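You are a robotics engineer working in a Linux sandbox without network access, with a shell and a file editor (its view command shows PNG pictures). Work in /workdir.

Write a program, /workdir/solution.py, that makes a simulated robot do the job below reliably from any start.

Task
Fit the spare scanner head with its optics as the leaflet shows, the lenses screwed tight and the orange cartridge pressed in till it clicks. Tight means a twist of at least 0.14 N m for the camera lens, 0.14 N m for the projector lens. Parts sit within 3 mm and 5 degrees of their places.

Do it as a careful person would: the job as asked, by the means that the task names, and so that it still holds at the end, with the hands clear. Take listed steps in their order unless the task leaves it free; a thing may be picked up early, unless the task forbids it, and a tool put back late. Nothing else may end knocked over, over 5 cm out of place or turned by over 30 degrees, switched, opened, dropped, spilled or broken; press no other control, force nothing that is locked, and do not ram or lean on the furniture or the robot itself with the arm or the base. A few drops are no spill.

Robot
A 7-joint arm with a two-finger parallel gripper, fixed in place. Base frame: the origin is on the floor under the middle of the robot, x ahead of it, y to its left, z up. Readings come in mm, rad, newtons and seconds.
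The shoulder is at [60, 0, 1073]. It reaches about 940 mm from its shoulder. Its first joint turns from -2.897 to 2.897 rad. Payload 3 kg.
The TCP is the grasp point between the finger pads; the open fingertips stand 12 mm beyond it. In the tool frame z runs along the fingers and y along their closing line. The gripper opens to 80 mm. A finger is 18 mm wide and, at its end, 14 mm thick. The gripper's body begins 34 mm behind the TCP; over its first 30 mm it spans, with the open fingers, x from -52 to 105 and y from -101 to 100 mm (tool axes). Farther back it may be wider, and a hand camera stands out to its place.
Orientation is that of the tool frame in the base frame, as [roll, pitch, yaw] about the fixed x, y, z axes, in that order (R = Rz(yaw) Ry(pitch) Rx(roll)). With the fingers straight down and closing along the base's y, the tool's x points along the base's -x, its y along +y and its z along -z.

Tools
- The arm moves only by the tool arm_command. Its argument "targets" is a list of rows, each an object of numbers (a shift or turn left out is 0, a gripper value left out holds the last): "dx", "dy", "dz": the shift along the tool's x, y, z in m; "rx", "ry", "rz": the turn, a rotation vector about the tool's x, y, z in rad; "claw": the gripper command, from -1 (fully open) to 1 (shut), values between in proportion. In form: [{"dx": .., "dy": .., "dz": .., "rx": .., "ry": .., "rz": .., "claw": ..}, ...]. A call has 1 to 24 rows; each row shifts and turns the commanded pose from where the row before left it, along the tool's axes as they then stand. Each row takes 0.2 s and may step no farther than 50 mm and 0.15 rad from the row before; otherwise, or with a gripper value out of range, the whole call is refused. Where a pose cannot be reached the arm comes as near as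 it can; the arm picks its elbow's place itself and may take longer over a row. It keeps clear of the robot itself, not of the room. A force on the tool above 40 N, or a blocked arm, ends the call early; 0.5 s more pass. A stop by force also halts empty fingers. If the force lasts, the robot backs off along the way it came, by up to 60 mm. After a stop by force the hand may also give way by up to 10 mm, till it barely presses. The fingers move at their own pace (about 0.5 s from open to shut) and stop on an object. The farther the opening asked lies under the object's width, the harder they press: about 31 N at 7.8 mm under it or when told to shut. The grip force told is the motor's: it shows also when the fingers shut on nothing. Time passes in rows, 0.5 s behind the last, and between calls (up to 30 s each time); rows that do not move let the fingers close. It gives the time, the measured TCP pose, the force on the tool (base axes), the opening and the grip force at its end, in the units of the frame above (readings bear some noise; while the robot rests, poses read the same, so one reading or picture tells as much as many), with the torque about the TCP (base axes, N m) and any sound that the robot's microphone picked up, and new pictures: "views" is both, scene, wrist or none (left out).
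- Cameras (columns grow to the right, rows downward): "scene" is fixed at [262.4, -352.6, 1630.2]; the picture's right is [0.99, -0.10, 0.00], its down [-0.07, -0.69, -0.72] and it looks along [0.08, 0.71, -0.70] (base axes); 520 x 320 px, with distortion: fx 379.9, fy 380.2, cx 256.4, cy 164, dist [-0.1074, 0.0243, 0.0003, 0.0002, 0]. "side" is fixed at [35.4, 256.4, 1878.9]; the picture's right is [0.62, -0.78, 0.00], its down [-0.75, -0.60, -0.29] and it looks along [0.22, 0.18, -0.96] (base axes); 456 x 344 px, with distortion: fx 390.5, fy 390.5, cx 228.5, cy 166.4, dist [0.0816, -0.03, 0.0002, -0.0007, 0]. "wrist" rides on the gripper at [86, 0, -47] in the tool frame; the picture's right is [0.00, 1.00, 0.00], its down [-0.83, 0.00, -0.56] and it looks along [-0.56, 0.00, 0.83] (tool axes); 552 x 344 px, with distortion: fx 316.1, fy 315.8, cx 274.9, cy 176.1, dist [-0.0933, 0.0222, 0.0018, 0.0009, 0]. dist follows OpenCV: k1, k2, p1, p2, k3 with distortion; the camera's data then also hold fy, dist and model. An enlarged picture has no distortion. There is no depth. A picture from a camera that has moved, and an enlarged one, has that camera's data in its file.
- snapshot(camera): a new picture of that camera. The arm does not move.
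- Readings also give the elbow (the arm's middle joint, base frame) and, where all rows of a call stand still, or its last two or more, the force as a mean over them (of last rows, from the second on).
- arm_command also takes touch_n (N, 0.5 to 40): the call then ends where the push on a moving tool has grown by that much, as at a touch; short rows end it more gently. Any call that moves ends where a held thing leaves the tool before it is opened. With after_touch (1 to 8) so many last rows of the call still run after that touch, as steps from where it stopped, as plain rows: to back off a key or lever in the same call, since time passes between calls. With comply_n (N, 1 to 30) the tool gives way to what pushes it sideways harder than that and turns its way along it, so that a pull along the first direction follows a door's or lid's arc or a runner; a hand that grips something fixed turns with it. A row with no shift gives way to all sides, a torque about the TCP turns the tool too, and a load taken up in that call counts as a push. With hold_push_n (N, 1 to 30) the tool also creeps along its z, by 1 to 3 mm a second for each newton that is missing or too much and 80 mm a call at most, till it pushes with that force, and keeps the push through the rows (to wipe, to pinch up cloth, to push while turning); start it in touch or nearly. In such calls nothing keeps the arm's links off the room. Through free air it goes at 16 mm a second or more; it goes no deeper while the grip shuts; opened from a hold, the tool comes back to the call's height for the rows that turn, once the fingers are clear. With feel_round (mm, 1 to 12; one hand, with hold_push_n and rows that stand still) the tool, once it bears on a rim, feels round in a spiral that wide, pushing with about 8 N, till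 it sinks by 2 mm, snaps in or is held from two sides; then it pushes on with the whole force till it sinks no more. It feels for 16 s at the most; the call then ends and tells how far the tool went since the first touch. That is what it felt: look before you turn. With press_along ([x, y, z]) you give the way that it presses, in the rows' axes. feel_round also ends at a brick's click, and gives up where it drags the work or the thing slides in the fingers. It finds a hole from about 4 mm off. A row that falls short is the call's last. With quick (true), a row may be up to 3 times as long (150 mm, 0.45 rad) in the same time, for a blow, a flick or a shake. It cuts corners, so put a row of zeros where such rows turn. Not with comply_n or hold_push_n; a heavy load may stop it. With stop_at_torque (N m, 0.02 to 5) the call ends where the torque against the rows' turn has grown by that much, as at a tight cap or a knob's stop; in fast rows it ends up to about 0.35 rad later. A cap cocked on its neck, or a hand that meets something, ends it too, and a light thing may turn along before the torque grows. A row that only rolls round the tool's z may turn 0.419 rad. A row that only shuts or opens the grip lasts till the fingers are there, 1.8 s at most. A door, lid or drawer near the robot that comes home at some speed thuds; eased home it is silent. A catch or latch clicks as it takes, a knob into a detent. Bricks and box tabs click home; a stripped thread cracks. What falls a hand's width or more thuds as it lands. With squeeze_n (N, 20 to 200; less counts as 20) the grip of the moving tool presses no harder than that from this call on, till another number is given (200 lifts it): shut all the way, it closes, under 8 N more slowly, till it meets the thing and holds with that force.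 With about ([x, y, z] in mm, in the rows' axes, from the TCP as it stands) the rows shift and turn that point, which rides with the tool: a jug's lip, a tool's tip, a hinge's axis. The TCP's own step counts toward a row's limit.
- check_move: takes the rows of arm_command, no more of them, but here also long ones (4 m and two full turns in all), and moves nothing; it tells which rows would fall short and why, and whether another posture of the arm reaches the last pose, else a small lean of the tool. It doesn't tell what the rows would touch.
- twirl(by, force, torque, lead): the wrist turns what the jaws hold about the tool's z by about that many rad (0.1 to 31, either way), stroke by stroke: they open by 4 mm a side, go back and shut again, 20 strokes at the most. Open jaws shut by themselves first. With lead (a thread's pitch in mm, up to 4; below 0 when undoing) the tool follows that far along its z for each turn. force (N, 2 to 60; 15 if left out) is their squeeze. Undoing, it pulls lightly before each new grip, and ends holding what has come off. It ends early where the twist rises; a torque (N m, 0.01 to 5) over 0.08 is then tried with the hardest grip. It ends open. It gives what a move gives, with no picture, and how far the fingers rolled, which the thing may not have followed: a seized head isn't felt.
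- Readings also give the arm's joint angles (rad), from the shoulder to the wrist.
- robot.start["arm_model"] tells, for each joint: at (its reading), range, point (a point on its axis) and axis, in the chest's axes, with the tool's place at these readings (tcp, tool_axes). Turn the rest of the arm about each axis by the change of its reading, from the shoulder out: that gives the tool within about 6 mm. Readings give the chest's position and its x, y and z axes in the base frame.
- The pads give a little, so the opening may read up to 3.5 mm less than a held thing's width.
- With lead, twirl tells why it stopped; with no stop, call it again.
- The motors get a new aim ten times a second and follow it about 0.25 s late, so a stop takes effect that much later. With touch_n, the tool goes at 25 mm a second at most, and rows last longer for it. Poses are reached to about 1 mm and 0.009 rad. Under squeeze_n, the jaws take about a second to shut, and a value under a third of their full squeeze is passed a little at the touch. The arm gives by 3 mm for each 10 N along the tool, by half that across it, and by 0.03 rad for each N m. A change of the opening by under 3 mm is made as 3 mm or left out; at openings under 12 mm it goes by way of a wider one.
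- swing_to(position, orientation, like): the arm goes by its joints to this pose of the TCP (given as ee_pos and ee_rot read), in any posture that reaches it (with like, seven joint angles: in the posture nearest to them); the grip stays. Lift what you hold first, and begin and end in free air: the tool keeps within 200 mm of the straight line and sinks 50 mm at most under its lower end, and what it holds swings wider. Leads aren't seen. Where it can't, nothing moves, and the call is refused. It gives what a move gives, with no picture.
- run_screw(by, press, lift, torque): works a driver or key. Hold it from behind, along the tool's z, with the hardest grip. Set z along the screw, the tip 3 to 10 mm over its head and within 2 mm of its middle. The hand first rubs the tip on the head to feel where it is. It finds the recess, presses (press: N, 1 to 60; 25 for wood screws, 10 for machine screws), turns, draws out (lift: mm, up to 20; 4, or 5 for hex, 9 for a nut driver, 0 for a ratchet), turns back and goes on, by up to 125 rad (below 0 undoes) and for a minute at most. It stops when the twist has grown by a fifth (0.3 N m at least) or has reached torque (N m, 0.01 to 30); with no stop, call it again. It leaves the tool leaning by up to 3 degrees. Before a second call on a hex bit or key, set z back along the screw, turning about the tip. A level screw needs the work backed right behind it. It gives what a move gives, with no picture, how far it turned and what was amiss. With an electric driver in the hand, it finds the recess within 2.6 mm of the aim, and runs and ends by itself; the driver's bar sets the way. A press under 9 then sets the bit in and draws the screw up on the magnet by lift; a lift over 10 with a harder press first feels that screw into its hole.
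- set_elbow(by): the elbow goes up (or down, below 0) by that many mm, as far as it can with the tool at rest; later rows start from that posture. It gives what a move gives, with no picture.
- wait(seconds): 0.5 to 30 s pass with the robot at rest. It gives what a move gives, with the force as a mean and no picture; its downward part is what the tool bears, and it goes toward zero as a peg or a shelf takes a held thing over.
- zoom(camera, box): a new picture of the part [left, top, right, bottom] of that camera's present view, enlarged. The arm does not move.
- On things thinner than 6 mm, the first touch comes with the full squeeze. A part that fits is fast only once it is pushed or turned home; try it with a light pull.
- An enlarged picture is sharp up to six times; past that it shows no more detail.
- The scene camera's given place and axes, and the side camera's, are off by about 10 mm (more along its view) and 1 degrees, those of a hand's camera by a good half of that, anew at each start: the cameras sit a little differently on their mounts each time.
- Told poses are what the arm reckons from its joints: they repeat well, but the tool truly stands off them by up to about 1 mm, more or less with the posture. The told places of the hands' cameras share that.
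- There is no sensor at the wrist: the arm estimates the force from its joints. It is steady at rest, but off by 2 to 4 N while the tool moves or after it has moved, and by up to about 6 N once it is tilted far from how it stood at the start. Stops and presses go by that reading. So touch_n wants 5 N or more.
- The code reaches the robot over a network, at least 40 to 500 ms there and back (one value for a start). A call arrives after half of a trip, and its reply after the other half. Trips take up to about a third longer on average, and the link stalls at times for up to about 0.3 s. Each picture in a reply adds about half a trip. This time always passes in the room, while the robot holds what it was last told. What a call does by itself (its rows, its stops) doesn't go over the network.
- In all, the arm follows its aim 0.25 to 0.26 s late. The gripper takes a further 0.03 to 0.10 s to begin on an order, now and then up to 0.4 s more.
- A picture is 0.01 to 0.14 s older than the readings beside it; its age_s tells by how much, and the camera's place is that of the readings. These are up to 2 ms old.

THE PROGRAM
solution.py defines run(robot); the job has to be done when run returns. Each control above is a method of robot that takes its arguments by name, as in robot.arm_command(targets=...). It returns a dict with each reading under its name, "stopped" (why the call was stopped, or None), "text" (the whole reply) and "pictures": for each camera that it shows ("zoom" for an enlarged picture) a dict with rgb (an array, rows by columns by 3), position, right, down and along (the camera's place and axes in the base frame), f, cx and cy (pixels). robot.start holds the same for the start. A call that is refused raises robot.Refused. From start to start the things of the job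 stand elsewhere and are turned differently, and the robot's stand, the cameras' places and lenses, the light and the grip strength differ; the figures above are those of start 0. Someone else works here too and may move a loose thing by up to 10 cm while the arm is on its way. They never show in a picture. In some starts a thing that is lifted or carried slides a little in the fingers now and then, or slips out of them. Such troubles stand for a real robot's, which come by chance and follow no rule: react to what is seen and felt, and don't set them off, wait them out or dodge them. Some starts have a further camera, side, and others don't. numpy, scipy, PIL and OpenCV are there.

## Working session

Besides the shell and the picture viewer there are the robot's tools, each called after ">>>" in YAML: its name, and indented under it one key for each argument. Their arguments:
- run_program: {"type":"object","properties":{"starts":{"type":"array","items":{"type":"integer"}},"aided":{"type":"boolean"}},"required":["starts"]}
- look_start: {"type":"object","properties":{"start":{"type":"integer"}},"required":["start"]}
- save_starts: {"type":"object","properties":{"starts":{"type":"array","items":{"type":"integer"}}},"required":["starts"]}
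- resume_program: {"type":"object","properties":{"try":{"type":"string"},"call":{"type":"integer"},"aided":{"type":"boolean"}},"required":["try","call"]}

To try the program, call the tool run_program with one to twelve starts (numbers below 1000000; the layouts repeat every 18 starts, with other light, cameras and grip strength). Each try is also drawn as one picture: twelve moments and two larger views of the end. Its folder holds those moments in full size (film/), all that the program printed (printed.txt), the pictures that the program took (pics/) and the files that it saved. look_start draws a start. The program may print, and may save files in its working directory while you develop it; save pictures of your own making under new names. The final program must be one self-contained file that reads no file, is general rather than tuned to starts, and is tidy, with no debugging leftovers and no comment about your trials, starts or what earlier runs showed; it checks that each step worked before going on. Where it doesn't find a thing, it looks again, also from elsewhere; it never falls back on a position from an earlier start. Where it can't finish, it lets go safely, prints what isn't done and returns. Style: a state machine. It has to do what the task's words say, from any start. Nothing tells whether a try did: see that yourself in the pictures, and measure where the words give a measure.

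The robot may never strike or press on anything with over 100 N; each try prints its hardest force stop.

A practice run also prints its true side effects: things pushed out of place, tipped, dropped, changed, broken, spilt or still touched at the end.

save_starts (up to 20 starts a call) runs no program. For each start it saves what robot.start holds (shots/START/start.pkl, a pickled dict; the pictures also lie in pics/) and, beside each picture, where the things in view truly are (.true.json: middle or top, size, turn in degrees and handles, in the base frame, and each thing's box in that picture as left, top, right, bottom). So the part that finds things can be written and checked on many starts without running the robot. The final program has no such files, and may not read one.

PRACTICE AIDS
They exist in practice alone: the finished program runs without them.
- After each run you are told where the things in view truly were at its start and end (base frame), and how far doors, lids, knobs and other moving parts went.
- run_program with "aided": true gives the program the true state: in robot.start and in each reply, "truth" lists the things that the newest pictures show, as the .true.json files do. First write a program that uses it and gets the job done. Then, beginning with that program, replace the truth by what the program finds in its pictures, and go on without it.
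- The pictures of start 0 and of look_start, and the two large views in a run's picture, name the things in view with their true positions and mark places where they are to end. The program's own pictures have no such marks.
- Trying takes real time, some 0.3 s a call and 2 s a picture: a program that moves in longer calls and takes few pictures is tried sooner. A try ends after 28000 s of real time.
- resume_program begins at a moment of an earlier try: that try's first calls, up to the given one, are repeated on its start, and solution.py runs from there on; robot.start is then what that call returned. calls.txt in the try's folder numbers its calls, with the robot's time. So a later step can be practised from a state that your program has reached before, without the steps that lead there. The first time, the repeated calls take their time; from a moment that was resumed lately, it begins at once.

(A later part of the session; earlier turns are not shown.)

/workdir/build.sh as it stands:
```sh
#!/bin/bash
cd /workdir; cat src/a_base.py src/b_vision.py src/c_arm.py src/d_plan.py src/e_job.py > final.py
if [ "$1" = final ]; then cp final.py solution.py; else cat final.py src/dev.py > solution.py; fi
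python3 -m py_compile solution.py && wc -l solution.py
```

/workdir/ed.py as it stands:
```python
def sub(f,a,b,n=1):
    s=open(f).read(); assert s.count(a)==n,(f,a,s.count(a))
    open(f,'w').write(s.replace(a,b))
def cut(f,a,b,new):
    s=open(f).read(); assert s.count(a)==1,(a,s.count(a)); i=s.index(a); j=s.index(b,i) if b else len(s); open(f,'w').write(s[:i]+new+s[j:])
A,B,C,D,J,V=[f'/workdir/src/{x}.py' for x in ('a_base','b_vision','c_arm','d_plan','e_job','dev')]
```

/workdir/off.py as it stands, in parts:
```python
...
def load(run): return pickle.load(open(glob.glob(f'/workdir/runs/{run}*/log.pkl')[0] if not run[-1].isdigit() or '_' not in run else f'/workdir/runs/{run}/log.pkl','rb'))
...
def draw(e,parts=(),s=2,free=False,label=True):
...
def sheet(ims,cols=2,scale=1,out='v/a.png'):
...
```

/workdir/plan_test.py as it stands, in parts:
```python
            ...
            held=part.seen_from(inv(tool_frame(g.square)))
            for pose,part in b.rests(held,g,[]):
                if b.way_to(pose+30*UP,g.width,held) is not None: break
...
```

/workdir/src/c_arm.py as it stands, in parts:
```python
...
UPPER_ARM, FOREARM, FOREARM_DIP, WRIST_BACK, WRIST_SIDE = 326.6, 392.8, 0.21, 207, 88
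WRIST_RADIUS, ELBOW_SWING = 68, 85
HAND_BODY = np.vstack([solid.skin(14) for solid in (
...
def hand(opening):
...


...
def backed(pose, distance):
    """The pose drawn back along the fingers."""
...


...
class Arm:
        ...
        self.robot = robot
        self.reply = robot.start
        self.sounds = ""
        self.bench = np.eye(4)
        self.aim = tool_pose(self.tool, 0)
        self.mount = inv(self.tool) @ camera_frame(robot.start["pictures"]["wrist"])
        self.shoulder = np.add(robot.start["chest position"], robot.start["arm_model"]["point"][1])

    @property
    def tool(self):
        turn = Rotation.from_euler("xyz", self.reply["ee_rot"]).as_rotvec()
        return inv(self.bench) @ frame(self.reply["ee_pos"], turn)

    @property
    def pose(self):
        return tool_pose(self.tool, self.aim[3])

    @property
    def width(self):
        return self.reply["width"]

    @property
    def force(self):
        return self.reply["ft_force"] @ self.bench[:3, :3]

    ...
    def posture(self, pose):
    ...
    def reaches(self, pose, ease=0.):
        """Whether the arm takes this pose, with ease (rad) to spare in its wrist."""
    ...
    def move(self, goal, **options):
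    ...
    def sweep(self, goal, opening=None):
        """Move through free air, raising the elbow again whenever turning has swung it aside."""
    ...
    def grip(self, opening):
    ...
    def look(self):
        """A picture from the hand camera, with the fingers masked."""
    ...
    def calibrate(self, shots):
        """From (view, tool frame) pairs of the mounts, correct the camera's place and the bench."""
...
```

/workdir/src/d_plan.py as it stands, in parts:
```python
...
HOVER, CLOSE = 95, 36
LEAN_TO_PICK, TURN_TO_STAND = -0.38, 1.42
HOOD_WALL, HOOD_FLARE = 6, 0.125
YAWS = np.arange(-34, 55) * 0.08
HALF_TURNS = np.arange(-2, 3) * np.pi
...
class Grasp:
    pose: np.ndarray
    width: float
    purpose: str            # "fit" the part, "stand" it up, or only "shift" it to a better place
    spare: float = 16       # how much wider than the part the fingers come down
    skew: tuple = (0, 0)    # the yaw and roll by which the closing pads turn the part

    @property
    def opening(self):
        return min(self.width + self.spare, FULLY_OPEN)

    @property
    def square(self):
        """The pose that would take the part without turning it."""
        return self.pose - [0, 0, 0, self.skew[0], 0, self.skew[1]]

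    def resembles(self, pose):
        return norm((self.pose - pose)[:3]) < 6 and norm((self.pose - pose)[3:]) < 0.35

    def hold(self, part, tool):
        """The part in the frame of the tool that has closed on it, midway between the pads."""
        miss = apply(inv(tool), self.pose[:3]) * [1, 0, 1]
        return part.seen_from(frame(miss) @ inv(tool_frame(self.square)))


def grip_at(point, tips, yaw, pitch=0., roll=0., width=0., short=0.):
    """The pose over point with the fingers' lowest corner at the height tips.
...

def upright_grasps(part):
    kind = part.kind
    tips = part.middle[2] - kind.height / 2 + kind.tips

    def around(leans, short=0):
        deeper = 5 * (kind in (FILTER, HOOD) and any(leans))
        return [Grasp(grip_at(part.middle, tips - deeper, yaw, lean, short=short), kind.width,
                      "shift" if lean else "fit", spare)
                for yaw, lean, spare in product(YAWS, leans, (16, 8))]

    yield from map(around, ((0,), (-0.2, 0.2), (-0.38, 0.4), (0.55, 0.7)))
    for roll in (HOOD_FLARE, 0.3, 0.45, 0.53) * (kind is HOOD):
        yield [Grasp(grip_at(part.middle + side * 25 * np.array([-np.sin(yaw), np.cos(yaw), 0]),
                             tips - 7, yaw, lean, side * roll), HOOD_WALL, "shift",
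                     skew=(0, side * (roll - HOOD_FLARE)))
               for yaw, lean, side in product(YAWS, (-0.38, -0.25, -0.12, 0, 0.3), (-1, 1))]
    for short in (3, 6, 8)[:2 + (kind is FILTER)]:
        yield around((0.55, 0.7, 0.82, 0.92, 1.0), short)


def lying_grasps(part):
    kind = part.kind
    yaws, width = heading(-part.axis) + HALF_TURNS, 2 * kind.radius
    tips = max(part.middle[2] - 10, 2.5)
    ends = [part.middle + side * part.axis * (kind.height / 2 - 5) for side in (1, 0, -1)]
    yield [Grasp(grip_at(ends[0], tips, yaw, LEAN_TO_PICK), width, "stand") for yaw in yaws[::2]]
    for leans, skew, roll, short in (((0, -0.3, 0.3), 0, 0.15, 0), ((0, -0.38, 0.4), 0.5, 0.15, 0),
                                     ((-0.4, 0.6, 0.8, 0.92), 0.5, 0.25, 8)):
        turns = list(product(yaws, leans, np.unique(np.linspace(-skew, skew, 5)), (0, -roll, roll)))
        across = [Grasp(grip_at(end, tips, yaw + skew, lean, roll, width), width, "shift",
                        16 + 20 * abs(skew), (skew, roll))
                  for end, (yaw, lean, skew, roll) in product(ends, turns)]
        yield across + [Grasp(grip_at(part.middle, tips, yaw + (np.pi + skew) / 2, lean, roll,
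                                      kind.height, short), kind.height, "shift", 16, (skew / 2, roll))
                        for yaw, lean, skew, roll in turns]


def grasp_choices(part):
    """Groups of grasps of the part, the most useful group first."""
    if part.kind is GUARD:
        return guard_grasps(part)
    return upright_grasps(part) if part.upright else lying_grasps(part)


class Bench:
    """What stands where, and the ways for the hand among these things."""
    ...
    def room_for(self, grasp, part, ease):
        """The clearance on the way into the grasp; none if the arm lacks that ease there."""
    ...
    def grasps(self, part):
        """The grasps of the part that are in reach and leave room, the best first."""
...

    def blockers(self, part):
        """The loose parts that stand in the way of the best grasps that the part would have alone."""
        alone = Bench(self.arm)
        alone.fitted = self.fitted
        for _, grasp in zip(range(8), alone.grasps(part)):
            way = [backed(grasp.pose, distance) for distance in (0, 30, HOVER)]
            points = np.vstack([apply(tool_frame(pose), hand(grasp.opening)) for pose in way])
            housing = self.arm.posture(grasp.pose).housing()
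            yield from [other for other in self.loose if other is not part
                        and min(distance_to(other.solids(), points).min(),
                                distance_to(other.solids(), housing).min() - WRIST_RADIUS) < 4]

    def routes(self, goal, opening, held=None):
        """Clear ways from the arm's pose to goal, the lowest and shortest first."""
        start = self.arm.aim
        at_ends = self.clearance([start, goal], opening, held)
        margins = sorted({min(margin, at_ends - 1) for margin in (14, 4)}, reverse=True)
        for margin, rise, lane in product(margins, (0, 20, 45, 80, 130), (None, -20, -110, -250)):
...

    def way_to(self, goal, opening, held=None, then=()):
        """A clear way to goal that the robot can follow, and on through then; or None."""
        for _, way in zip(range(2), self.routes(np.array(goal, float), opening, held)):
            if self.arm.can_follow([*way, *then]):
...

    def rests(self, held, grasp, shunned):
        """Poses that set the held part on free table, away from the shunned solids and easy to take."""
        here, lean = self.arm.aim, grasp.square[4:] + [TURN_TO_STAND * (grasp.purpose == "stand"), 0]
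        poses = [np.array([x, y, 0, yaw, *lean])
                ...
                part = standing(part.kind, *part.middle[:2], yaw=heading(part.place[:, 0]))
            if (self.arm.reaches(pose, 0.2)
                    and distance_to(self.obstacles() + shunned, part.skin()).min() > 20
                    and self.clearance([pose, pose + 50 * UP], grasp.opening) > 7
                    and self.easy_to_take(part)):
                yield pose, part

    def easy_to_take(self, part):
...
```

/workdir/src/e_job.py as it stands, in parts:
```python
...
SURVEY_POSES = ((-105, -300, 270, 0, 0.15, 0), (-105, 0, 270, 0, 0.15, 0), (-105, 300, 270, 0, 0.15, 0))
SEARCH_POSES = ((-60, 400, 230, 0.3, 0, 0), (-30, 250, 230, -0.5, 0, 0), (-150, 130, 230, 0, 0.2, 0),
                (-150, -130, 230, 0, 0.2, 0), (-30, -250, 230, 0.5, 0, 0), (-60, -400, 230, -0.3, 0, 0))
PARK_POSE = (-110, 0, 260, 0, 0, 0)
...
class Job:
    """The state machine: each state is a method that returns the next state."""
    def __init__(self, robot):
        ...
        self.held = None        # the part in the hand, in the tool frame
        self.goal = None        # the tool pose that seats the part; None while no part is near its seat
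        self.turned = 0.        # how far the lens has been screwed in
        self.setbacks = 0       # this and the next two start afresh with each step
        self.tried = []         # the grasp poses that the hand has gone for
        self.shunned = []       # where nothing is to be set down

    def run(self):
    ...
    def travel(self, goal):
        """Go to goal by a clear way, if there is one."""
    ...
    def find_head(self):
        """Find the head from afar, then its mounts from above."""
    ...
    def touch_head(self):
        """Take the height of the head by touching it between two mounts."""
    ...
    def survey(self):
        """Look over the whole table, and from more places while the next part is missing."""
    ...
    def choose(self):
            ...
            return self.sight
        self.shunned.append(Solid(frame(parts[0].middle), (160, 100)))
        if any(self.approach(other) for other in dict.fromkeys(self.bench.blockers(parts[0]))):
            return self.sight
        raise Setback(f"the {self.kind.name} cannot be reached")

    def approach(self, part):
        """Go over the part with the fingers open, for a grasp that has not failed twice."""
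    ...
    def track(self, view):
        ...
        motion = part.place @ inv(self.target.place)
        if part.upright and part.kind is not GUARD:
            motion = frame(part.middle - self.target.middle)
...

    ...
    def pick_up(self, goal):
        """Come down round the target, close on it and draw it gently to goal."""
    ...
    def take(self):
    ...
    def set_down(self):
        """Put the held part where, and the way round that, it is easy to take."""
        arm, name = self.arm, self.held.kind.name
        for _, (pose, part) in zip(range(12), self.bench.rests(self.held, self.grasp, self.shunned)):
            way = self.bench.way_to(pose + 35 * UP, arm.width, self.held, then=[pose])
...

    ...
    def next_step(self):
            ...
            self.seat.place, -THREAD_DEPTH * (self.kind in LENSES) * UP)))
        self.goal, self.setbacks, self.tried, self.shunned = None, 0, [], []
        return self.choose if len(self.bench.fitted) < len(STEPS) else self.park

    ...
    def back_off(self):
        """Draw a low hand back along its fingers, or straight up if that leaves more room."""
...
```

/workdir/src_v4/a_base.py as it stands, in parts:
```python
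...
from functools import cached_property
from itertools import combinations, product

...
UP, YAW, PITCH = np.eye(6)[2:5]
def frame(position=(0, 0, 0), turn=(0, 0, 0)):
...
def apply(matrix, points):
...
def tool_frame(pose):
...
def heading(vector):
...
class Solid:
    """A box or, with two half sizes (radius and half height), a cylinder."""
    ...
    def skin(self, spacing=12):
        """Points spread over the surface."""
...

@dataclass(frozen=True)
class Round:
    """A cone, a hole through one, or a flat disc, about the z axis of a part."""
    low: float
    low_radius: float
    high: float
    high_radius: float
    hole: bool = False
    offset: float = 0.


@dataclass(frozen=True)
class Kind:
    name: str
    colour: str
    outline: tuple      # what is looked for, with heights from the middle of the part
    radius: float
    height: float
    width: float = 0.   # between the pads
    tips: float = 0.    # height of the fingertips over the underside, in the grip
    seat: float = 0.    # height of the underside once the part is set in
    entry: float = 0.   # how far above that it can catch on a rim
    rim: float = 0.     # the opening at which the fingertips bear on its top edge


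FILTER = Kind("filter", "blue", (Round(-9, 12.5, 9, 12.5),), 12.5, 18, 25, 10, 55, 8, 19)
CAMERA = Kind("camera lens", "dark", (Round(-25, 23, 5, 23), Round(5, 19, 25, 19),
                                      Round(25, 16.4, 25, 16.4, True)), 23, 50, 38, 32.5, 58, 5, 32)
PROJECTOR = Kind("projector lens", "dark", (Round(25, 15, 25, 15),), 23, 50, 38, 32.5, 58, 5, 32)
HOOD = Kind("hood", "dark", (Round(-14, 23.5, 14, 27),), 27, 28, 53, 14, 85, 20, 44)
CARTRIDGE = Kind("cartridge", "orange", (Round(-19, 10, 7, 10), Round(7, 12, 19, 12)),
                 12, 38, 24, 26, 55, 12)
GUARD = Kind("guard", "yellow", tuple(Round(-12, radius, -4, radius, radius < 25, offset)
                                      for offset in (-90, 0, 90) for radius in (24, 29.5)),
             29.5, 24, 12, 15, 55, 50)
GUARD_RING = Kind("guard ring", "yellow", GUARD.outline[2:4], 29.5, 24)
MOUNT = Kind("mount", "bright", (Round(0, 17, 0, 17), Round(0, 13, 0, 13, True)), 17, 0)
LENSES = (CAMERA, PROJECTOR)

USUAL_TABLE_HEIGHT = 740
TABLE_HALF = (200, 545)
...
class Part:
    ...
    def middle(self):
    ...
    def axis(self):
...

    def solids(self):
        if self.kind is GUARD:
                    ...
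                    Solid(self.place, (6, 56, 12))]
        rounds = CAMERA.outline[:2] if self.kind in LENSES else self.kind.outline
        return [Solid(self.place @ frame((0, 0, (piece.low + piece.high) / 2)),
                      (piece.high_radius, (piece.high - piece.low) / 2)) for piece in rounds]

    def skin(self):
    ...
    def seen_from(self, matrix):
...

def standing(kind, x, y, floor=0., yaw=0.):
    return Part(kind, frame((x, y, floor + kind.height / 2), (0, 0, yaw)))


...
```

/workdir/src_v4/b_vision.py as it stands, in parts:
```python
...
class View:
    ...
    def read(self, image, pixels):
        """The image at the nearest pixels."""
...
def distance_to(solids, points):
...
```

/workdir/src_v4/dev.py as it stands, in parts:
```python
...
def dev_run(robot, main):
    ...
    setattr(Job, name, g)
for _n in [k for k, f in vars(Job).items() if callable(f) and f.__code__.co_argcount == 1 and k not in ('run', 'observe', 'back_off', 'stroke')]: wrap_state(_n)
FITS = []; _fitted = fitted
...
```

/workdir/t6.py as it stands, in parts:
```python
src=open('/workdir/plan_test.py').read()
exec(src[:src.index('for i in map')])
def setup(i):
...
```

```bash
cd /workdir && cat > e10.py <<'EOF'
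from ed import *
sub(C,'WRIST_RADIUS, ELBOW_SWING = 68, 85','WRIST_RADIUS, ELBOW_SWING = 76, 85')
# ---- parts that lie or stand on their heads
cut(A,'''@dataclass(frozen=True)
class Kind:''','''USUAL_TABLE_HEIGHT =''','''@dataclass(frozen=True)
class Kind:
    name: str
    colour: str
    body: tuple         # Rounds, with heights from the middle of the part
    marks: tuple        # Rounds that are looked for besides
    radius: float
    height: float
    width: float = 0.   # between the pads
    tips: float = 0.    # height of the fingertips over the underside, in the grip
    seat: float = 0.    # height of the underside once the part is set in
    entry: float = 0.   # how far above that it can catch on a rim
    rim: float = 0.     # the opening at which the fingertips bear on its top edge
    slant: float = 0.   # by how much its axis rises when it lies on its side

    @property
    def outline(self):
        return self.marks if self is PROJECTOR else self.body + self.marks


BARREL = (Round(-25, 23, 5, 23), Round(5, 19, 25, 19))
FILTER = Kind("filter", "blue", (Round(-9, 12.5, 9, 12.5),), (), 12.5, 18, 25, 10, 55, 8, 19)
CAMERA = Kind("camera lens", "dark", BARREL, (Round(25, 16.4, 25, 16.4, True),),
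              23, 50, 38, 32.5, 58, 5, 32)
PROJECTOR = Kind("projector lens", "dark", BARREL, (Round(25, 15, 25, 15),),
                 23, 50, 38, 32.5, 58, 5, 32)
HOOD = Kind("hood", "dark", (Round(-14, 23.5, 14, 27),), (), 27, 28, 53, 14, 85, 20, 44, 0.125)
CARTRIDGE = Kind("cartridge", "orange", (Round(-19, 10, 7, 10), Round(7, 12, 19, 12)), (),
                 12, 38, 24, 26, 55, 12, 0, 0.08)
GUARD = Kind("guard", "yellow", (), tuple(Round(-12, radius, -4, radius, radius < 25, offset)
                                          for offset in (-90, 0, 90) for radius in (24, 29.5)),
             29.5, 24, 12, 15, 55, 50)
GUARD_RING = Kind("guard ring", "yellow", (), GUARD.marks[2:4], 29.5, 24)
MOUNT = Kind("mount", "bright", (), (Round(0, 17, 0, 17), Round(0, 13, 0, 13, True)), 17, 0)
LENSES = (CAMERA, PROJECTOR)

''')
cut(A,'''    @property
    def upright(self):''','''    def solids(self):''','''    @property
    def upright(self):
        return self.axis[2] > 0.7

    @property
    def on_side(self):
        return abs(self.axis[2]) <= 0.7

''')
sub(A,'''        rounds = CAMERA.outline[:2] if self.kind in LENSES else self.kind.outline
''','')
sub(A,'''(piece.high - piece.low) / 2)) for piece in rounds]''','''(piece.high - piece.low) / 2)) for piece in self.kind.body]''')
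cut(A,'''def standing(kind''',None,'''    def settled(self):
        """How the part comes to rest when it is let go on the table."""
        kind, (x, y, _) = self.kind, self.middle
        if self.on_side:
            return lying(kind, x, y, heading(self.axis))
        return standing(kind, x, y, yaw=heading(self.place[:, 0])) if self.upright else upended(kind, x, y)


def standing(kind, x, y, floor=0., yaw=0.):
    return Part(kind, frame((x, y, floor + kind.height / 2), (0, 0, yaw)))


def upended(kind, x, y):
    return Part(kind, frame((x, y, kind.height / 2), (np.pi, 0, 0)))


def lying(kind, x, y, yaw):
    """The part on its side, its top end toward yaw."""
    height = kind.body[0].low_radius - kind.body[0].low * kind.slant
    return Part(kind, frame((x, y, height), (0, 0, yaw)) @ frame(turn=(0, np.pi / 2 - kind.slant, 0)))
''')
sub(D,'LEAN_TO_PICK, TURN_TO_STAND = -0.38, 1.42','LEAN_TO_TURN, TURNS = -0.38, (1.42, 1.3, 1.15, 1.0)')
sub(D,'''# "fit" the part, "stand" it up, or only "shift" it to a better place''','''# "fit" the part, "turn" its top end upward, or only "shift" it''')
cut(D,'''def upright_grasps(part):''','''    for short in (3, 6, 8)''','''def standing_grasps(part):
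    kind, foot = part.kind, part.kind.body[0]
    tips = part.middle[2] - kind.height / 2 + kind.tips
    width = kind.width if part.upright else foot.low_radius + foot.high_radius

    def around(leans, short=0, purpose="shift"):
        deeper = 5 * (kind in (FILTER, HOOD) and any(leans))
        return [Grasp(grip_at(part.middle, tips - deeper, yaw, lean, short=short), width, purpose, spare)
                for yaw, lean, spare in product(YAWS, leans, (16, 8))]

    yield around((0,), purpose="fit") if part.upright else around((LEAN_TO_TURN,), purpose="turn")
    yield from map(around, ((-0.2, 0.2), (-0.38, 0.4), (0.55, 0.7)))
    for roll in (HOOD_FLARE, 0.3, 0.45, 0.53) * (kind is HOOD and int(part.upright)):
        yield [Grasp(grip_at(part.middle + side * 25 * np.array([-np.sin(yaw), np.cos(yaw), 0]),
                             tips - 7, yaw, lean, side * roll), HOOD_WALL, "shift",
                     skew=(0, side * (roll - HOOD_FLARE)))
               for yaw, lean, side in product(YAWS, (-0.38, -0.25, -0.12, 0, 0.3), (-1, 1))]
''')
sub(D,'''    yield [Grasp(grip_at(ends[0], tips, yaw, LEAN_TO_PICK), width, "stand") for yaw in yaws[::2]]
''','''    yield [Grasp(grip_at(ends[0], tips, yaw, LEAN_TO_TURN), kind.width, "turn", 16 + width - kind.width)
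           for yaw in yaws[::2]]
''')
sub(D,'''    return upright_grasps(part) if part.upright else lying_grasps(part)''','''    return lying_grasps(part) if part.on_side else standing_grasps(part)''')
cut(D,'''        here, lean = self.arm.aim''','''            if (self.arm.reaches(pose, 0.2)''','''        for turn in TURNS if grasp.purpose == "turn" else (0,):
            low = np.r_[0, 0, 0, 0, grasp.square[4:]] + turn * PITCH
            low -= apply(tool_frame(low), held.skin())[:, 2].min() * UP
            if apply(tool_frame(low), hand(grasp.opening))[:, 2].min() > 3:
                break
        here = self.arm.aim
        poses = [low + [x, y, 0, yaw, 0, 0]
                 for x, y, yaw in product(range(-150, 30, 30), range(-400, 401, 40), YAWS[2::4])]
        for pose in sorted(poses, key=lambda pose: norm((pose - here)[:2]) + 50 * abs(pose[3] - here[3])
                           + 1500 * max(abs(self.arm.posture(pose).across), 0.3)):
            part = held.seen_from(tool_frame(pose)).settled()
            if (np.abs(part.skin()[:, :2]).max(0) > np.subtract(TABLE_HALF, 15)).any():
                continue
''')
sub(J,'''        if part.upright and part.kind is not GUARD:''','''        if not part.on_side and part.kind is not GUARD:''')
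sub('/workdir/plan_test.py',"('guar' not","('guar' not",0)
EOF
python3 e10.py && ./build.sh && (python3 plan_test.py 14 17 11 16 6 0 1 2 3 > p1.txt 2>&1 & python3 plan_test.py 4 5 7 8 9 10 12 13 15 > p2.txt 2>&1; wait; cat p1.txt p2.txt)
```

```text
1474 solution.py
14
   16
   s
   filt[148. 380.] NONE
   hood[  86. -317.] shift [-1.04 -0.2   0.  ] w53+16 room 19  -> [   0. -320.] -1.0
   cart[-84. -36.] shift [-0.52 -0.3  -0.15] w38+16 room 9  -> [-150. -120.] 2.6
   cart[-150. -120.] turn [ 0.99 -0.38  0.  ] w24+16 room 10  -> [-150. -200.] -1.0
17
   16
   s
   filt[154. 297.] NONE
   guar[-143.  -13.] fit [1.54 0.   0.  ] w12+16 room 6 
   hood[ 119. -371.] shift [ 0.  -0.2  0. ] w53+16 room 12  -> [   0. -360.] 0.0
   cart[ -89. -253.] shift [0.24 0.   0.  ] w24+16 room 9  -> [ -90. -280.] 1.0
   cart[ -82. -269.] turn [ 0.96 -0.38  0.  ] w24+16 room 10  -> [-120. -280.] 0.0
11
   17
   s
   filt[ 13. 448.] shift [ 0.  -0.2  0. ] w25+16 room 17  -> [  0. 400.] 0.0
   came[134. 262.] shift [2.32 1.   0.  ] w38+8 room 5  -> [-90. 200.] 1.0
   hood[ 117. -301.] shift [ 0.64 -0.2   0.  ] w53+16 room 11  -> [   0. -240.] 1.0
   cart[  27. -339.] turn [-1.34 -0.38  0.  ] w24+16 room 10  -> [ -90. -280.] -0.6
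16
   18
   s
   hood[ 129. -390.] shift [ 0.48 -0.2   0.  ] w53+16 room 11  -> [   0. -400.] 0.3
   cart[ 103. -245.] shift [-1.68  0.92 -0.25] w38+16 room 9  -> [ -30. -400.] 0.6
   cart[ -36. -405.] turn [-0.93 -0.38  0.  ] w24+16 room 10  -> [-120. -320.] -1.0
6
   17
   s
   proj[ 91. 304.] shift [-0.16 -0.38  0.  ] w38+16 room 11  -> [  0. 320.] -0.3
   hood[ 124. -264.] shift [ 1.28 -0.38  0.53] w6+16 room 5  -> [ -30. -280.] 0.3
   cart[  30. -262.] turn [ 0.68 -0.38  0.  ] w24+16 room 10  -> [-150. -200.] -1.3
0
   15
   s
   filt[ 82. 478.] shift [ 0.  -0.2  0. ] w25+16 room 17  -> [  0. 400.] 0.0
   cart[-110. -283.] shift [0.28 0.   0.  ] w24+16 room 9  -> [ -90. -280.] -1.3
   cart[ -94. -267.] turn [ 1.86 -0.38  0.  ] w24+16 room 10  -> [ -90. -280.] -0.6
1
   19
   s
   filt[ 29. 211.] shift [2.  0.4 0. ] w25+16 room 9  -> [  0. 280.] 1.3
   hood[ 127. -276.] shift [-2.4  0.7  0. ] w53+16 room 7  -> [ -30. -280.] -1.0
   cart[-138. -151.] shift [-0.79  0.    0.  ] w24+16 room 9  -> [-150. -160.] -1.9
   cart[-155. -173.] turn [ 1.22 -0.38  0.  ] w24+16 room 10  -> [-150. -200.] -1.0
2
   15
   s
   filt[104. 320.] shift [2.56 0.4  0.  ] w25+16 room 16  -> [  0. 280.] 3.5
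   hood[  28. -201.] shift [ 1.04 -0.38  0.  ] w53+16 room 5  -> [   0. -240.] 0.6
   cart[  32. -375.] turn [ 1.06 -0.38  0.  ] w24+16 room 10  -> [-150. -280.] 0.0
3
   18
   s
   filt[128. 272.] shift [2.4 0.7 0. ] w25+16 room 9  -> [  0. 320.] 1.0
   cart[  97. -285.] shift [0.69 0.   0.15] w38+16 room 5  -> [   0. -360.] 1.0
   cart[   0. -360.] turn [-0.61 -0.38  0.  ] w24+16 room 10  -> [ -60. -320.] -0.6
4
   16
   s
   cart[ -75. -214.] shift [-0.26 -0.3   0.  ] w24+16 room 9  -> [   0. -400.] -1.6
   cart[  -0. -414.] turn [ 1.54 -0.38  0.  ] w24+16 room 9  -> [ -60. -400.] -0.3
5
   14
   s
   hood[ 115. -265.] shift [ 1.28 -0.38  0.12] w6+16 room 9  -> [   0. -280.] 0.6
   cart[-146. -207.] turn [ 2.18 -0.38  0.  ] w24+16 room 9  -> [-150. -200.] -1.0
7
   20
   s
   filt[ 82. 264.] shift [-0.64 -0.2   0.  ] w25+16 room 6  -> [  0. 360.] -0.6
   cart[-172.   22.] shift [-0.  0.  0.] w38+16 room 9  -> [-150. -200.] 2.9
   cart[-150. -200.] turn [ 1.31 -0.38  0.  ] w24+16 room 9  -> [-150. -240.] 0.0
8
   16
   s
   hood[  99. -379.] shift [ 0.   -0.38  0.  ] w53+16 room 29  -> [   0. -360.] 0.0
   cart[-167. -325.] shift [-0.31  0.    0.  ] w24+16 room 9  -> [-120. -320.] -0.3
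   cart[-107. -324.] turn [-0.32 -0.38  0.  ] w24+16 room 10  -> [-150. -280.] 0.0
9
   13
   s
   cart[-177. -257.] turn [ 1.26 -0.38  0.  ] w24+16 room 10  -> [-150. -280.] 0.0
10
   12
   s
   hood[ 110. -282.] shift [-2.64  0.4   0.  ] w53+16 room 4  -> [   0. -240.] -2.6
   cart[-103. -334.] turn [-1.26 -0.38  0.  ] w24+16 room 10  -> [-150. -200.] -1.0
12
   14
   s
   cart[-180.   16.] turn [ 1.92 -0.38  0.  ] w24+16 room 10  -> [-150.  240.] 1.0
13
   15
   s
   filt[ 27. 216.] shift [-1.12 -0.2   0.  ] w25+16 room 8  -> [  0. 240.] -1.0
   guar[-124.  -57.] fit [1.85 0.   0.  ] w12+16 room 6 
   hood[ 126. -287.] shift [-2.4  0.7  0. ] w53+16 room 11  -> [ -60. -280.] -1.0
   cart[-149. -230.] turn [ 1.88 -0.38  0.  ] w24+16 room 9  -> [-150. -240.] -0.3
15
   17
   s
   proj[139. 311.] shift [-0.48 -0.38  0.  ] w38+16 room 8  -> [  0. 360.] 0.3
   cart[ 115. -307.] shift [ 0.12 -0.4  -0.25] w38+16 room 9  -> [   0. -320.] 0.0
   cart[   8. -320.] turn [-1.57 -0.38  0.  ] w24+16 room 10  -> [ -90. -280.] -1.3
```

```bash
cd /workdir && cat > t18.py <<'EOF'
exec(open('/workdir/t6.py').read().split("if __name__")[0])
for i,xy in ((14,(148,380)),(17,(154,297))):
    arm,b,parts=setup(i); b.loose=parts; arm.aim=np.array(PARK_POSE,float)
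    part=min(parts,key=lambda p:norm(p.middle[:2]-xy)); print(i,arm.shoulder,[(p.kind.name[:4],*p.middle[:2].round()) for p in parts])
    for _,g in zip(range(8),b.grasps(part)): print('  with',g.pose,g.spare,round(b.room_for(g,part,-.6),1),arm.reaches(g.pose), b.way_to(backed(g.pose,HOVER),g.opening) is not None)
    al=Bench(arm)
    for _,g in zip(range(8),al.grasps(part)): print('  alone',g.pose,g.spare,round(al.room_for(g,part,-.6),1),arm.reaches(g.pose), al.way_to(backed(g.pose,HOVER),g.opening) is not None)
    print([(p.kind.name,p.middle) for p in dict.fromkeys(b.blockers(part))])
EOF
python3 t18.py
```

```text
14 [-657.33   42.43  333.1 ] [('filt', np.float64(60.0), np.float64(245.0)), ('hood', np.float64(-131.0), np.float64(-186.0)), ('filt', np.float64(148.0), np.float64(380.0)), ('hood', np.float64(86.0), np.float64(-317.0)), ('filt', np.float64(16.0), np.float64(360.0)), ('hood', np.float64(-144.0), np.float64(-276.0)), ('guar', np.float64(-157.0), np.float64(13.0)), ('came', np.float64(-88.0), np.float64(275.0)), ('proj', np.float64(25.0), np.float64(436.0)), ('came', np.float64(-135.0), np.float64(409.0)), ('cart', np.float64(-84.0), np.float64(-36.0))]
  alone [144.89 380.49  19.77   2.88   0.82   0.  ] 16 5.9 True True
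  alone [144.89 380.49  19.77   2.88   0.82   0.  ] 8 5.9 True True
  alone [141.99 381.27  19.77   2.88   0.82   0.  ] 16 8.8 True True
  alone [141.99 381.27  19.77   2.88   0.82   0.  ] 8 8.8 True True
  alone [140.06 381.79  19.77   2.88   0.82   0.  ] 16 10.8 True True
  alone [140.06 381.79  19.77   2.88   0.82   0.  ] 8 10.8 True True
  alone [141.82 380.32  19.77   3.04   0.82   0.  ] 16 9.6 True True
  alone [139.83 380.53  19.77   3.04   0.82   0.  ] 16 9.7 True True
[('projector lens', array([ 25.46, 435.58,  25.  ])), ('camera lens', array([-135.06,  409.41,   25.  ])), ('camera lens', array([-88.39, 275.06,  25.  ]))]
17 [-539.9  -65.   333.1] [('filt', np.float64(-138.0), np.float64(226.0)), ('hood', np.float64(30.0), np.float64(-250.0)), ('filt', np.float64(154.0), np.float64(297.0)), ('hood', np.float64(119.0), np.float64(-371.0)), ('filt', np.float64(-21.0), np.float64(260.0)), ('hood', np.float64(-104.0), np.float64(-359.0)), ('guar', np.float64(-143.0), np.float64(-13.0)), ('came', np.float64(111.0), np.float64(396.0)), ('proj', np.float64(-44.0), np.float64(372.0)), ('came', np.float64(-134.0), np.float64(452.0)), ('cart', np.float64(-89.0), np.float64(-253.0))]
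  alone [148.99 300.3   19.43   2.56   0.92   0.  ] 16 4.7 True True
  alone [148.99 300.3   19.43   2.56   0.92   0.  ] 8 4.7 True True
  alone [147.32 301.39  19.43   2.56   0.92   0.  ] 16 6.7 True True
  alone [147.32 301.39  19.43   2.56   0.92   0.  ] 8 6.7 True True
  alone [147.32 301.39  19.77   2.56   0.82   0.  ] 16 3.2 True True
  alone [147.69 301.91  19.43   2.48   0.92   0.  ] 16 2.5 True True
  alone [151.49 298.65  19.43   2.56   0.92   0.  ] 16 2.0 True True
  alone [148.99 300.3   19.77   2.56   0.82   0.  ] 16 1.4 True True
[('camera lens', array([111., 396.,  25.])), ('projector lens', array([-44., 372.,  25.]))]
```

```bash
cd /workdir && cat > e11.py <<'EOF'
from ed import *
cut(D,'''    def blockers(self, part):''','''    def routes''','''    def grasps_if_alone(self, part):
        """The best grasps that the part would have with no other loose part on the table."""
        alone = Bench(self.arm)
        alone.fitted = self.fitted
        return list(islice(alone.grasps(part), 8))

    def hinders(self, part, grasp):
        points = np.vstack([apply(tool_frame(backed(grasp.pose, distance)), hand(grasp.opening))
                            for distance in (0, 30, HOVER)])
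        housing = self.arm.posture(grasp.pose).housing()
        return min(distance_to(part.solids(), points).min(),
                   distance_to(part.solids(), housing).min() - WRIST_RADIUS) < 6

''')
sub(A,'from itertools import combinations, product','from itertools import combinations, islice, product')
sub(D,'''        for _, way in zip(range(2), self.routes(np.array(goal, float), opening, held)):''','''        for way in islice(self.routes(np.array(goal, float), opening, held), 2):''')
sub(D,'''    def rests(self, held, grasp, shunned):
        """Poses that set the held part on free table, away from the shunned solids and easy to take."""''','''    def rests(self, held, grasp, shunned, wanted):
        """Poses that set the held part on free table, where it is easy to take.

        They keep it off the shunned solids and out of the way of the wanted grasps.
        """''')
sub(D,'''                    and self.easy_to_take(part)):''','''                    and not any(self.hinders(part, other) for other in wanted)
                    and self.easy_to_take(part)):''')
sub(J,'''        self.setbacks = 0       # this and the next two start afresh with each step
''','''        self.begin_step()

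    def begin_step(self):
        self.setbacks = 0
''')
sub(J,'''        self.shunned = []       # where nothing is to be set down
''','''        self.wanted = []        # the grasps for which room is being made
        self.shunned = []       # where nothing is to be set down again
''')
sub(J,'''        self.goal, self.setbacks, self.tried, self.shunned = None, 0, [], []
''','''        self.goal = None
        self.begin_step()
''')
sub(J,'''        self.shunned.append(Solid(frame(parts[0].middle), (160, 100)))
        if any(self.approach(other) for other in dict.fromkeys(self.bench.blockers(parts[0]))):
''','''        self.wanted = self.bench.grasps_if_alone(parts[0])
        blockers = dict.fromkeys(other for grasp in self.wanted for other in self.bench.loose
                                 if other is not parts[0] and self.bench.hinders(other, grasp))
        if any(self.approach(other) for other in blockers):
''')
sub(J,'''        for _, (pose, part) in zip(range(12), self.bench.rests(self.held, self.grasp, self.shunned)):''','''        for pose, part in islice(self.bench.rests(self.held, self.grasp, self.shunned, self.wanted), 12):''')
sub(V,"'stroke')]","'stroke', 'begin_step')]")
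sub('/workdir/plan_test.py','b.rests(held,g,[])','b.rests(held,g,[],[])')
EOF
python3 e11.py
cat > src/x3.py <<'EOF'

def sabotage(j, part, times):
    """Turn the part over by quarter turns, using the truth to follow it."""
    arm, bench = j.arm, j.bench
    global grasp_choices
    keep = grasp_choices
    for _ in range(times):
        k = part.kind
        if part.upright:
            tips = k.tips - 5 * (k in (FILTER, HOOD))
            gs = [Grasp(grip_at(part.middle, tips, yaw, LEAN_TO_TURN), k.width, "turn") for yaw in YAWS]
        else:
            end = part.middle - part.axis * (k.height / 2 - 8)
            gs = [Grasp(grip_at(end, max(part.middle[2] - 10, 2.5), yaw, LEAN_TO_TURN), 2 * k.body[0].low_radius + 2 * (k is HOOD), "turn", 22) for yaw in (heading(part.axis) + HALF_TURNS)[::2]]
        grasp_choices = lambda p: iter([gs]) if p is part else keep(p)
        if not j.approach(part): print('no approach', k.name); grasp_choices = keep; return part
        grasp_choices = keep
        j.tried = []
        bench.loose = [p for p in bench.loose if p is not part]
        arm.move(backed(j.grasp.pose, CLOSE)); j.pick_up(backed(j.grasp.pose, 25) + 20 * UP); j.set_down()
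        part = bench.loose[-1]
        arm.move(arm.aim + 30 * UP); arm.sweep(np.r_[arm.aim[:2], 170, arm.aim[3], 0, 0]); arm.look()
        t = min(arm.reply['truth'], key=lambda t: norm(apply(inv(arm.bench), t['centre']) - part.middle))
        c = apply(inv(arm.bench), t['centre'])
        print(k.name, 'expected', part.middle, part.axis, 'truth', c, t['tilt'], t['yaw'], round(np.degrees(heading(arm.bench[:3, :3] @ part.axis))))
        part.place[:2, 3] = c[:2]
    return part
def run(robot):
    def main(proxy):
        j = proxy.job = Job(proxy); arm = j.arm
        j.find_head(); j.touch_head(); j.calibrate(); j.survey()
        parts = []
        for kind, times in PLAN:
            part = min((p for p in j.bench.loose if p.kind is kind and p.upright), key=lambda p: norm(p.middle[:2] - (-150, 0)) + 3 * max(p.middle[0], 0))
            try: parts.append(sabotage(j, part, times))
            except Setback as e: print(e); j.back_off()
        if LOOK:
            for pose in SURVEY_POSES + SEARCH_POSES:
                if j.travel(pose): arm.look()
            for part in parts:
                for g in j.bench.grasps(part):
                    if j.travel(backed(g.pose, HOVER)):
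                        arm.grip(g.opening); arm.look(); arm.move(backed(g.pose, CLOSE + 10)); arm.look(); arm.move(backed(g.pose, HOVER)); break
        else:
            j.bench.loose = []; j.begin_step(); j.find_head = j.survey; j.run()
    dev_run(robot, main)
EOF
cat > sab.sh <<'EOF'
#!/bin/bash
cd /workdir; cat src/a_base.py src/b_vision.py src/c_arm.py src/d_plan.py src/e_job.py src/dev.py src/x3.py > solution.py; echo "PLAN = $1; LOOK = $2" >> solution.py; python3 -m py_compile solution.py
EOF
chmod +x sab.sh; ./sab.sh "[(CAMERA,1),(PROJECTOR,1),(HOOD,1),(FILTER,1)]" True
```

```text
(no output)
```

>>> run_program:
  starts: [9,12]
  aided: true

```text
start 9: the program ran to its end; ended at 220 s after 153 calls; force stops 0; side effects: none; picture: runs/023_start9/film.png
truly, at the start (base frame, mm): blue filter middle [178.0, 744.0, 749.0], turned 160.0 degrees; lens hood middle [509.0, 270.0, 754.0], turned 137.0 degrees; blue filter middle [224.0, 513.0, 749.0], turned 128.0 degrees; lens hood middle [618.0, 112.0, 754.0], turned -16.0 degrees; blue filter middle [119.0, 680.0, 749.0], turned -76.0 degrees; lens hood middle [640.0, 309.0, 754.0], turned 7.0 degrees; yellow lens guard middle [386.0, 384.0, 752.0], turned -40.0 degrees; camera lens middle [330.0, 749.0, 765.0], turned 63.0 degrees; projector lens middle [272.0, 680.0, 765.0], turned 66.0 degrees; camera lens middle [178.0, 627.0, 765.0], turned -126.0 degrees; drying cartridge middle [540.0, 163.0, 751.0], turned 117.0 degrees
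truly, at the end (base frame, mm): blue filter middle [178.0, 744.0, 749.0], turned 160.0 degrees; lens hood middle [643.0, 179.0, 766.0], turned 122.0 degrees; blue filter middle [221.0, 509.0, 749.0], turned 138.0 degrees; lens hood middle [618.0, 112.0, 754.0], turned -16.0 degrees; blue filter middle [119.0, 680.0, 749.0], turned -76.0 degrees; lens hood middle [640.0, 309.0, 754.0], turned 7.0 degrees; yellow lens guard middle [386.0, 384.0, 752.0], turned -40.0 degrees; camera lens middle [588.0, 243.0, 763.0], turned 43.0 degrees; projector lens middle [724.0, 210.0, 763.0], turned 25.0 degrees; camera lens middle [149.0, 618.0, 765.0], turned -161.0 degrees; drying cartridge middle [540.0, 163.0, 751.0], turned 117.0 degrees; spare scanner head middle [449.0, 470.0, 773.0], turned -45.0 degrees
camera lens expected [ -59.36 -257.93   23.  ] [-0.03 -1.    0.  ] truth [ -62.73 -265.02   22.6 ] 102 50.0 -47
projector lens expected [   7.33 -379.87   23.  ] [-0.34 -0.94  0.  ] truth [   9.93 -378.98   22.6 ] 90 25.0 -65
there is no free place for the hood
the fingers did not close on the filter
real 287 cpu 15 09:05:47

start 12: the program ran to its end; ended at 326 s after 189 calls; force stops 0; side effects: none; picture: runs/023_start12/film.png
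truly, at the start (base frame, mm): blue filter middle [122.0, 586.0, 749.0], turned 161.0 degrees; lens hood middle [530.0, 196.0, 754.0], turned -140.0 degrees; blue filter middle [147.0, 644.0, 749.0], turned 39.0 degrees; lens hood middle [748.0, 145.0, 754.0], turned 24.0 degrees; blue filter middle [202.0, 586.0, 749.0], turned -154.0 degrees; lens hood middle [698.0, 297.0, 754.0], turned 98.0 degrees; yellow lens guard middle [401.0, 352.0, 752.0], turned -43.0 degrees; camera lens middle [296.0, 584.0, 765.0], turned 4.0 degrees; projector lens middle [268.0, 497.0, 765.0], turned -106.0 degrees; camera lens middle [311.0, 722.0, 765.0], turned 122.0 degrees; drying cartridge middle [345.0, 319.0, 751.0], turned 155.0 degrees; leaflet middle [584.0, 534.0, 958.0], turned -45.0 degrees; spare scanner head middle [484.0, 435.0, 773.0], turned -45.0 degrees
truly, at the end (base frame, mm): blue filter middle [122.0, 586.0, 749.0], turned 161.0 degrees; lens hood middle [200.0, 501.0, 766.0], turned -140.0 degrees; blue filter middle [147.0, 644.0, 749.0], turned 39.0 degrees; lens hood middle [748.0, 145.0, 754.0], turned 24.0 degrees; blue filter middle [201.0, 718.0, 753.0], turned -78.0 degrees; lens hood middle [698.0, 297.0, 754.0], turned 98.0 degrees; yellow lens guard middle [401.0, 352.0, 752.0], turned -43.0 degrees; camera lens middle [608.0, 137.0, 763.0], turned -119.0 degrees; projector lens middle [648.0, 62.0, 763.0], turned -137.0 degrees; camera lens middle [311.0, 722.0, 765.0], turned 122.0 degrees; drying cartridge middle [345.0, 319.0, 751.0], turned 155.0 degrees; black camera middle [49.0, 1053.0, 795.0], turned -45.0 degrees; spare scanner head middle [484.0, 435.0, 773.0], turned -45.0 degrees
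camera lens expected [-126.38 -298.7    23.  ] [ 0.29 -0.96  0.  ] truth [-123.17 -298.18   22.4 ] 90 -119.0 -28
projector lens expected [-149.36 -378.17   23.  ] [-0.03 -1.    0.  ] truth [-147.89 -379.5    22.4 ] 90 -137.0 -47
hood expected [-152.97  249.93   25.25] [ 0.28 -0.95  0.12] truth [-154.43  247.7    25.4 ] 84 -140.0 -28
filter expected [  7.91 394.8   12.5 ] [-0.84  0.55  0.  ] truth [ -0.32 400.47  12.4 ] 90 -78.0 -168
real 321 cpu 17 09:05:47
```

```bash
cd /workdir && cat > t19.py <<'EOF'
from off import *
L=load(sys.argv[1]); L=[e for e in L if e['state'] not in('find_head','calibrate')]
print([(i,e['n']) for i,e in enumerate(L)])
sheet([draw(L[int(i)],s=1.5) for i in sys.argv[2:]],2)
EOF
python3 t19.py 023_start12 7 9 10 15 17 19 21 23
```

```text
[(0, 28), (1, 32), (2, 36), (3, 55), (4, 76), (5, 95), (6, 114), (7, 120), (8, 124), (9, 128), (10, 132), (11, 136), (12, 140), (13, 144), (14, 148), (15, 152), (16, 159), (17, 161), (18, 167), (19, 169), (20, 175), (21, 177), (22, 186), (23, 188)]
```

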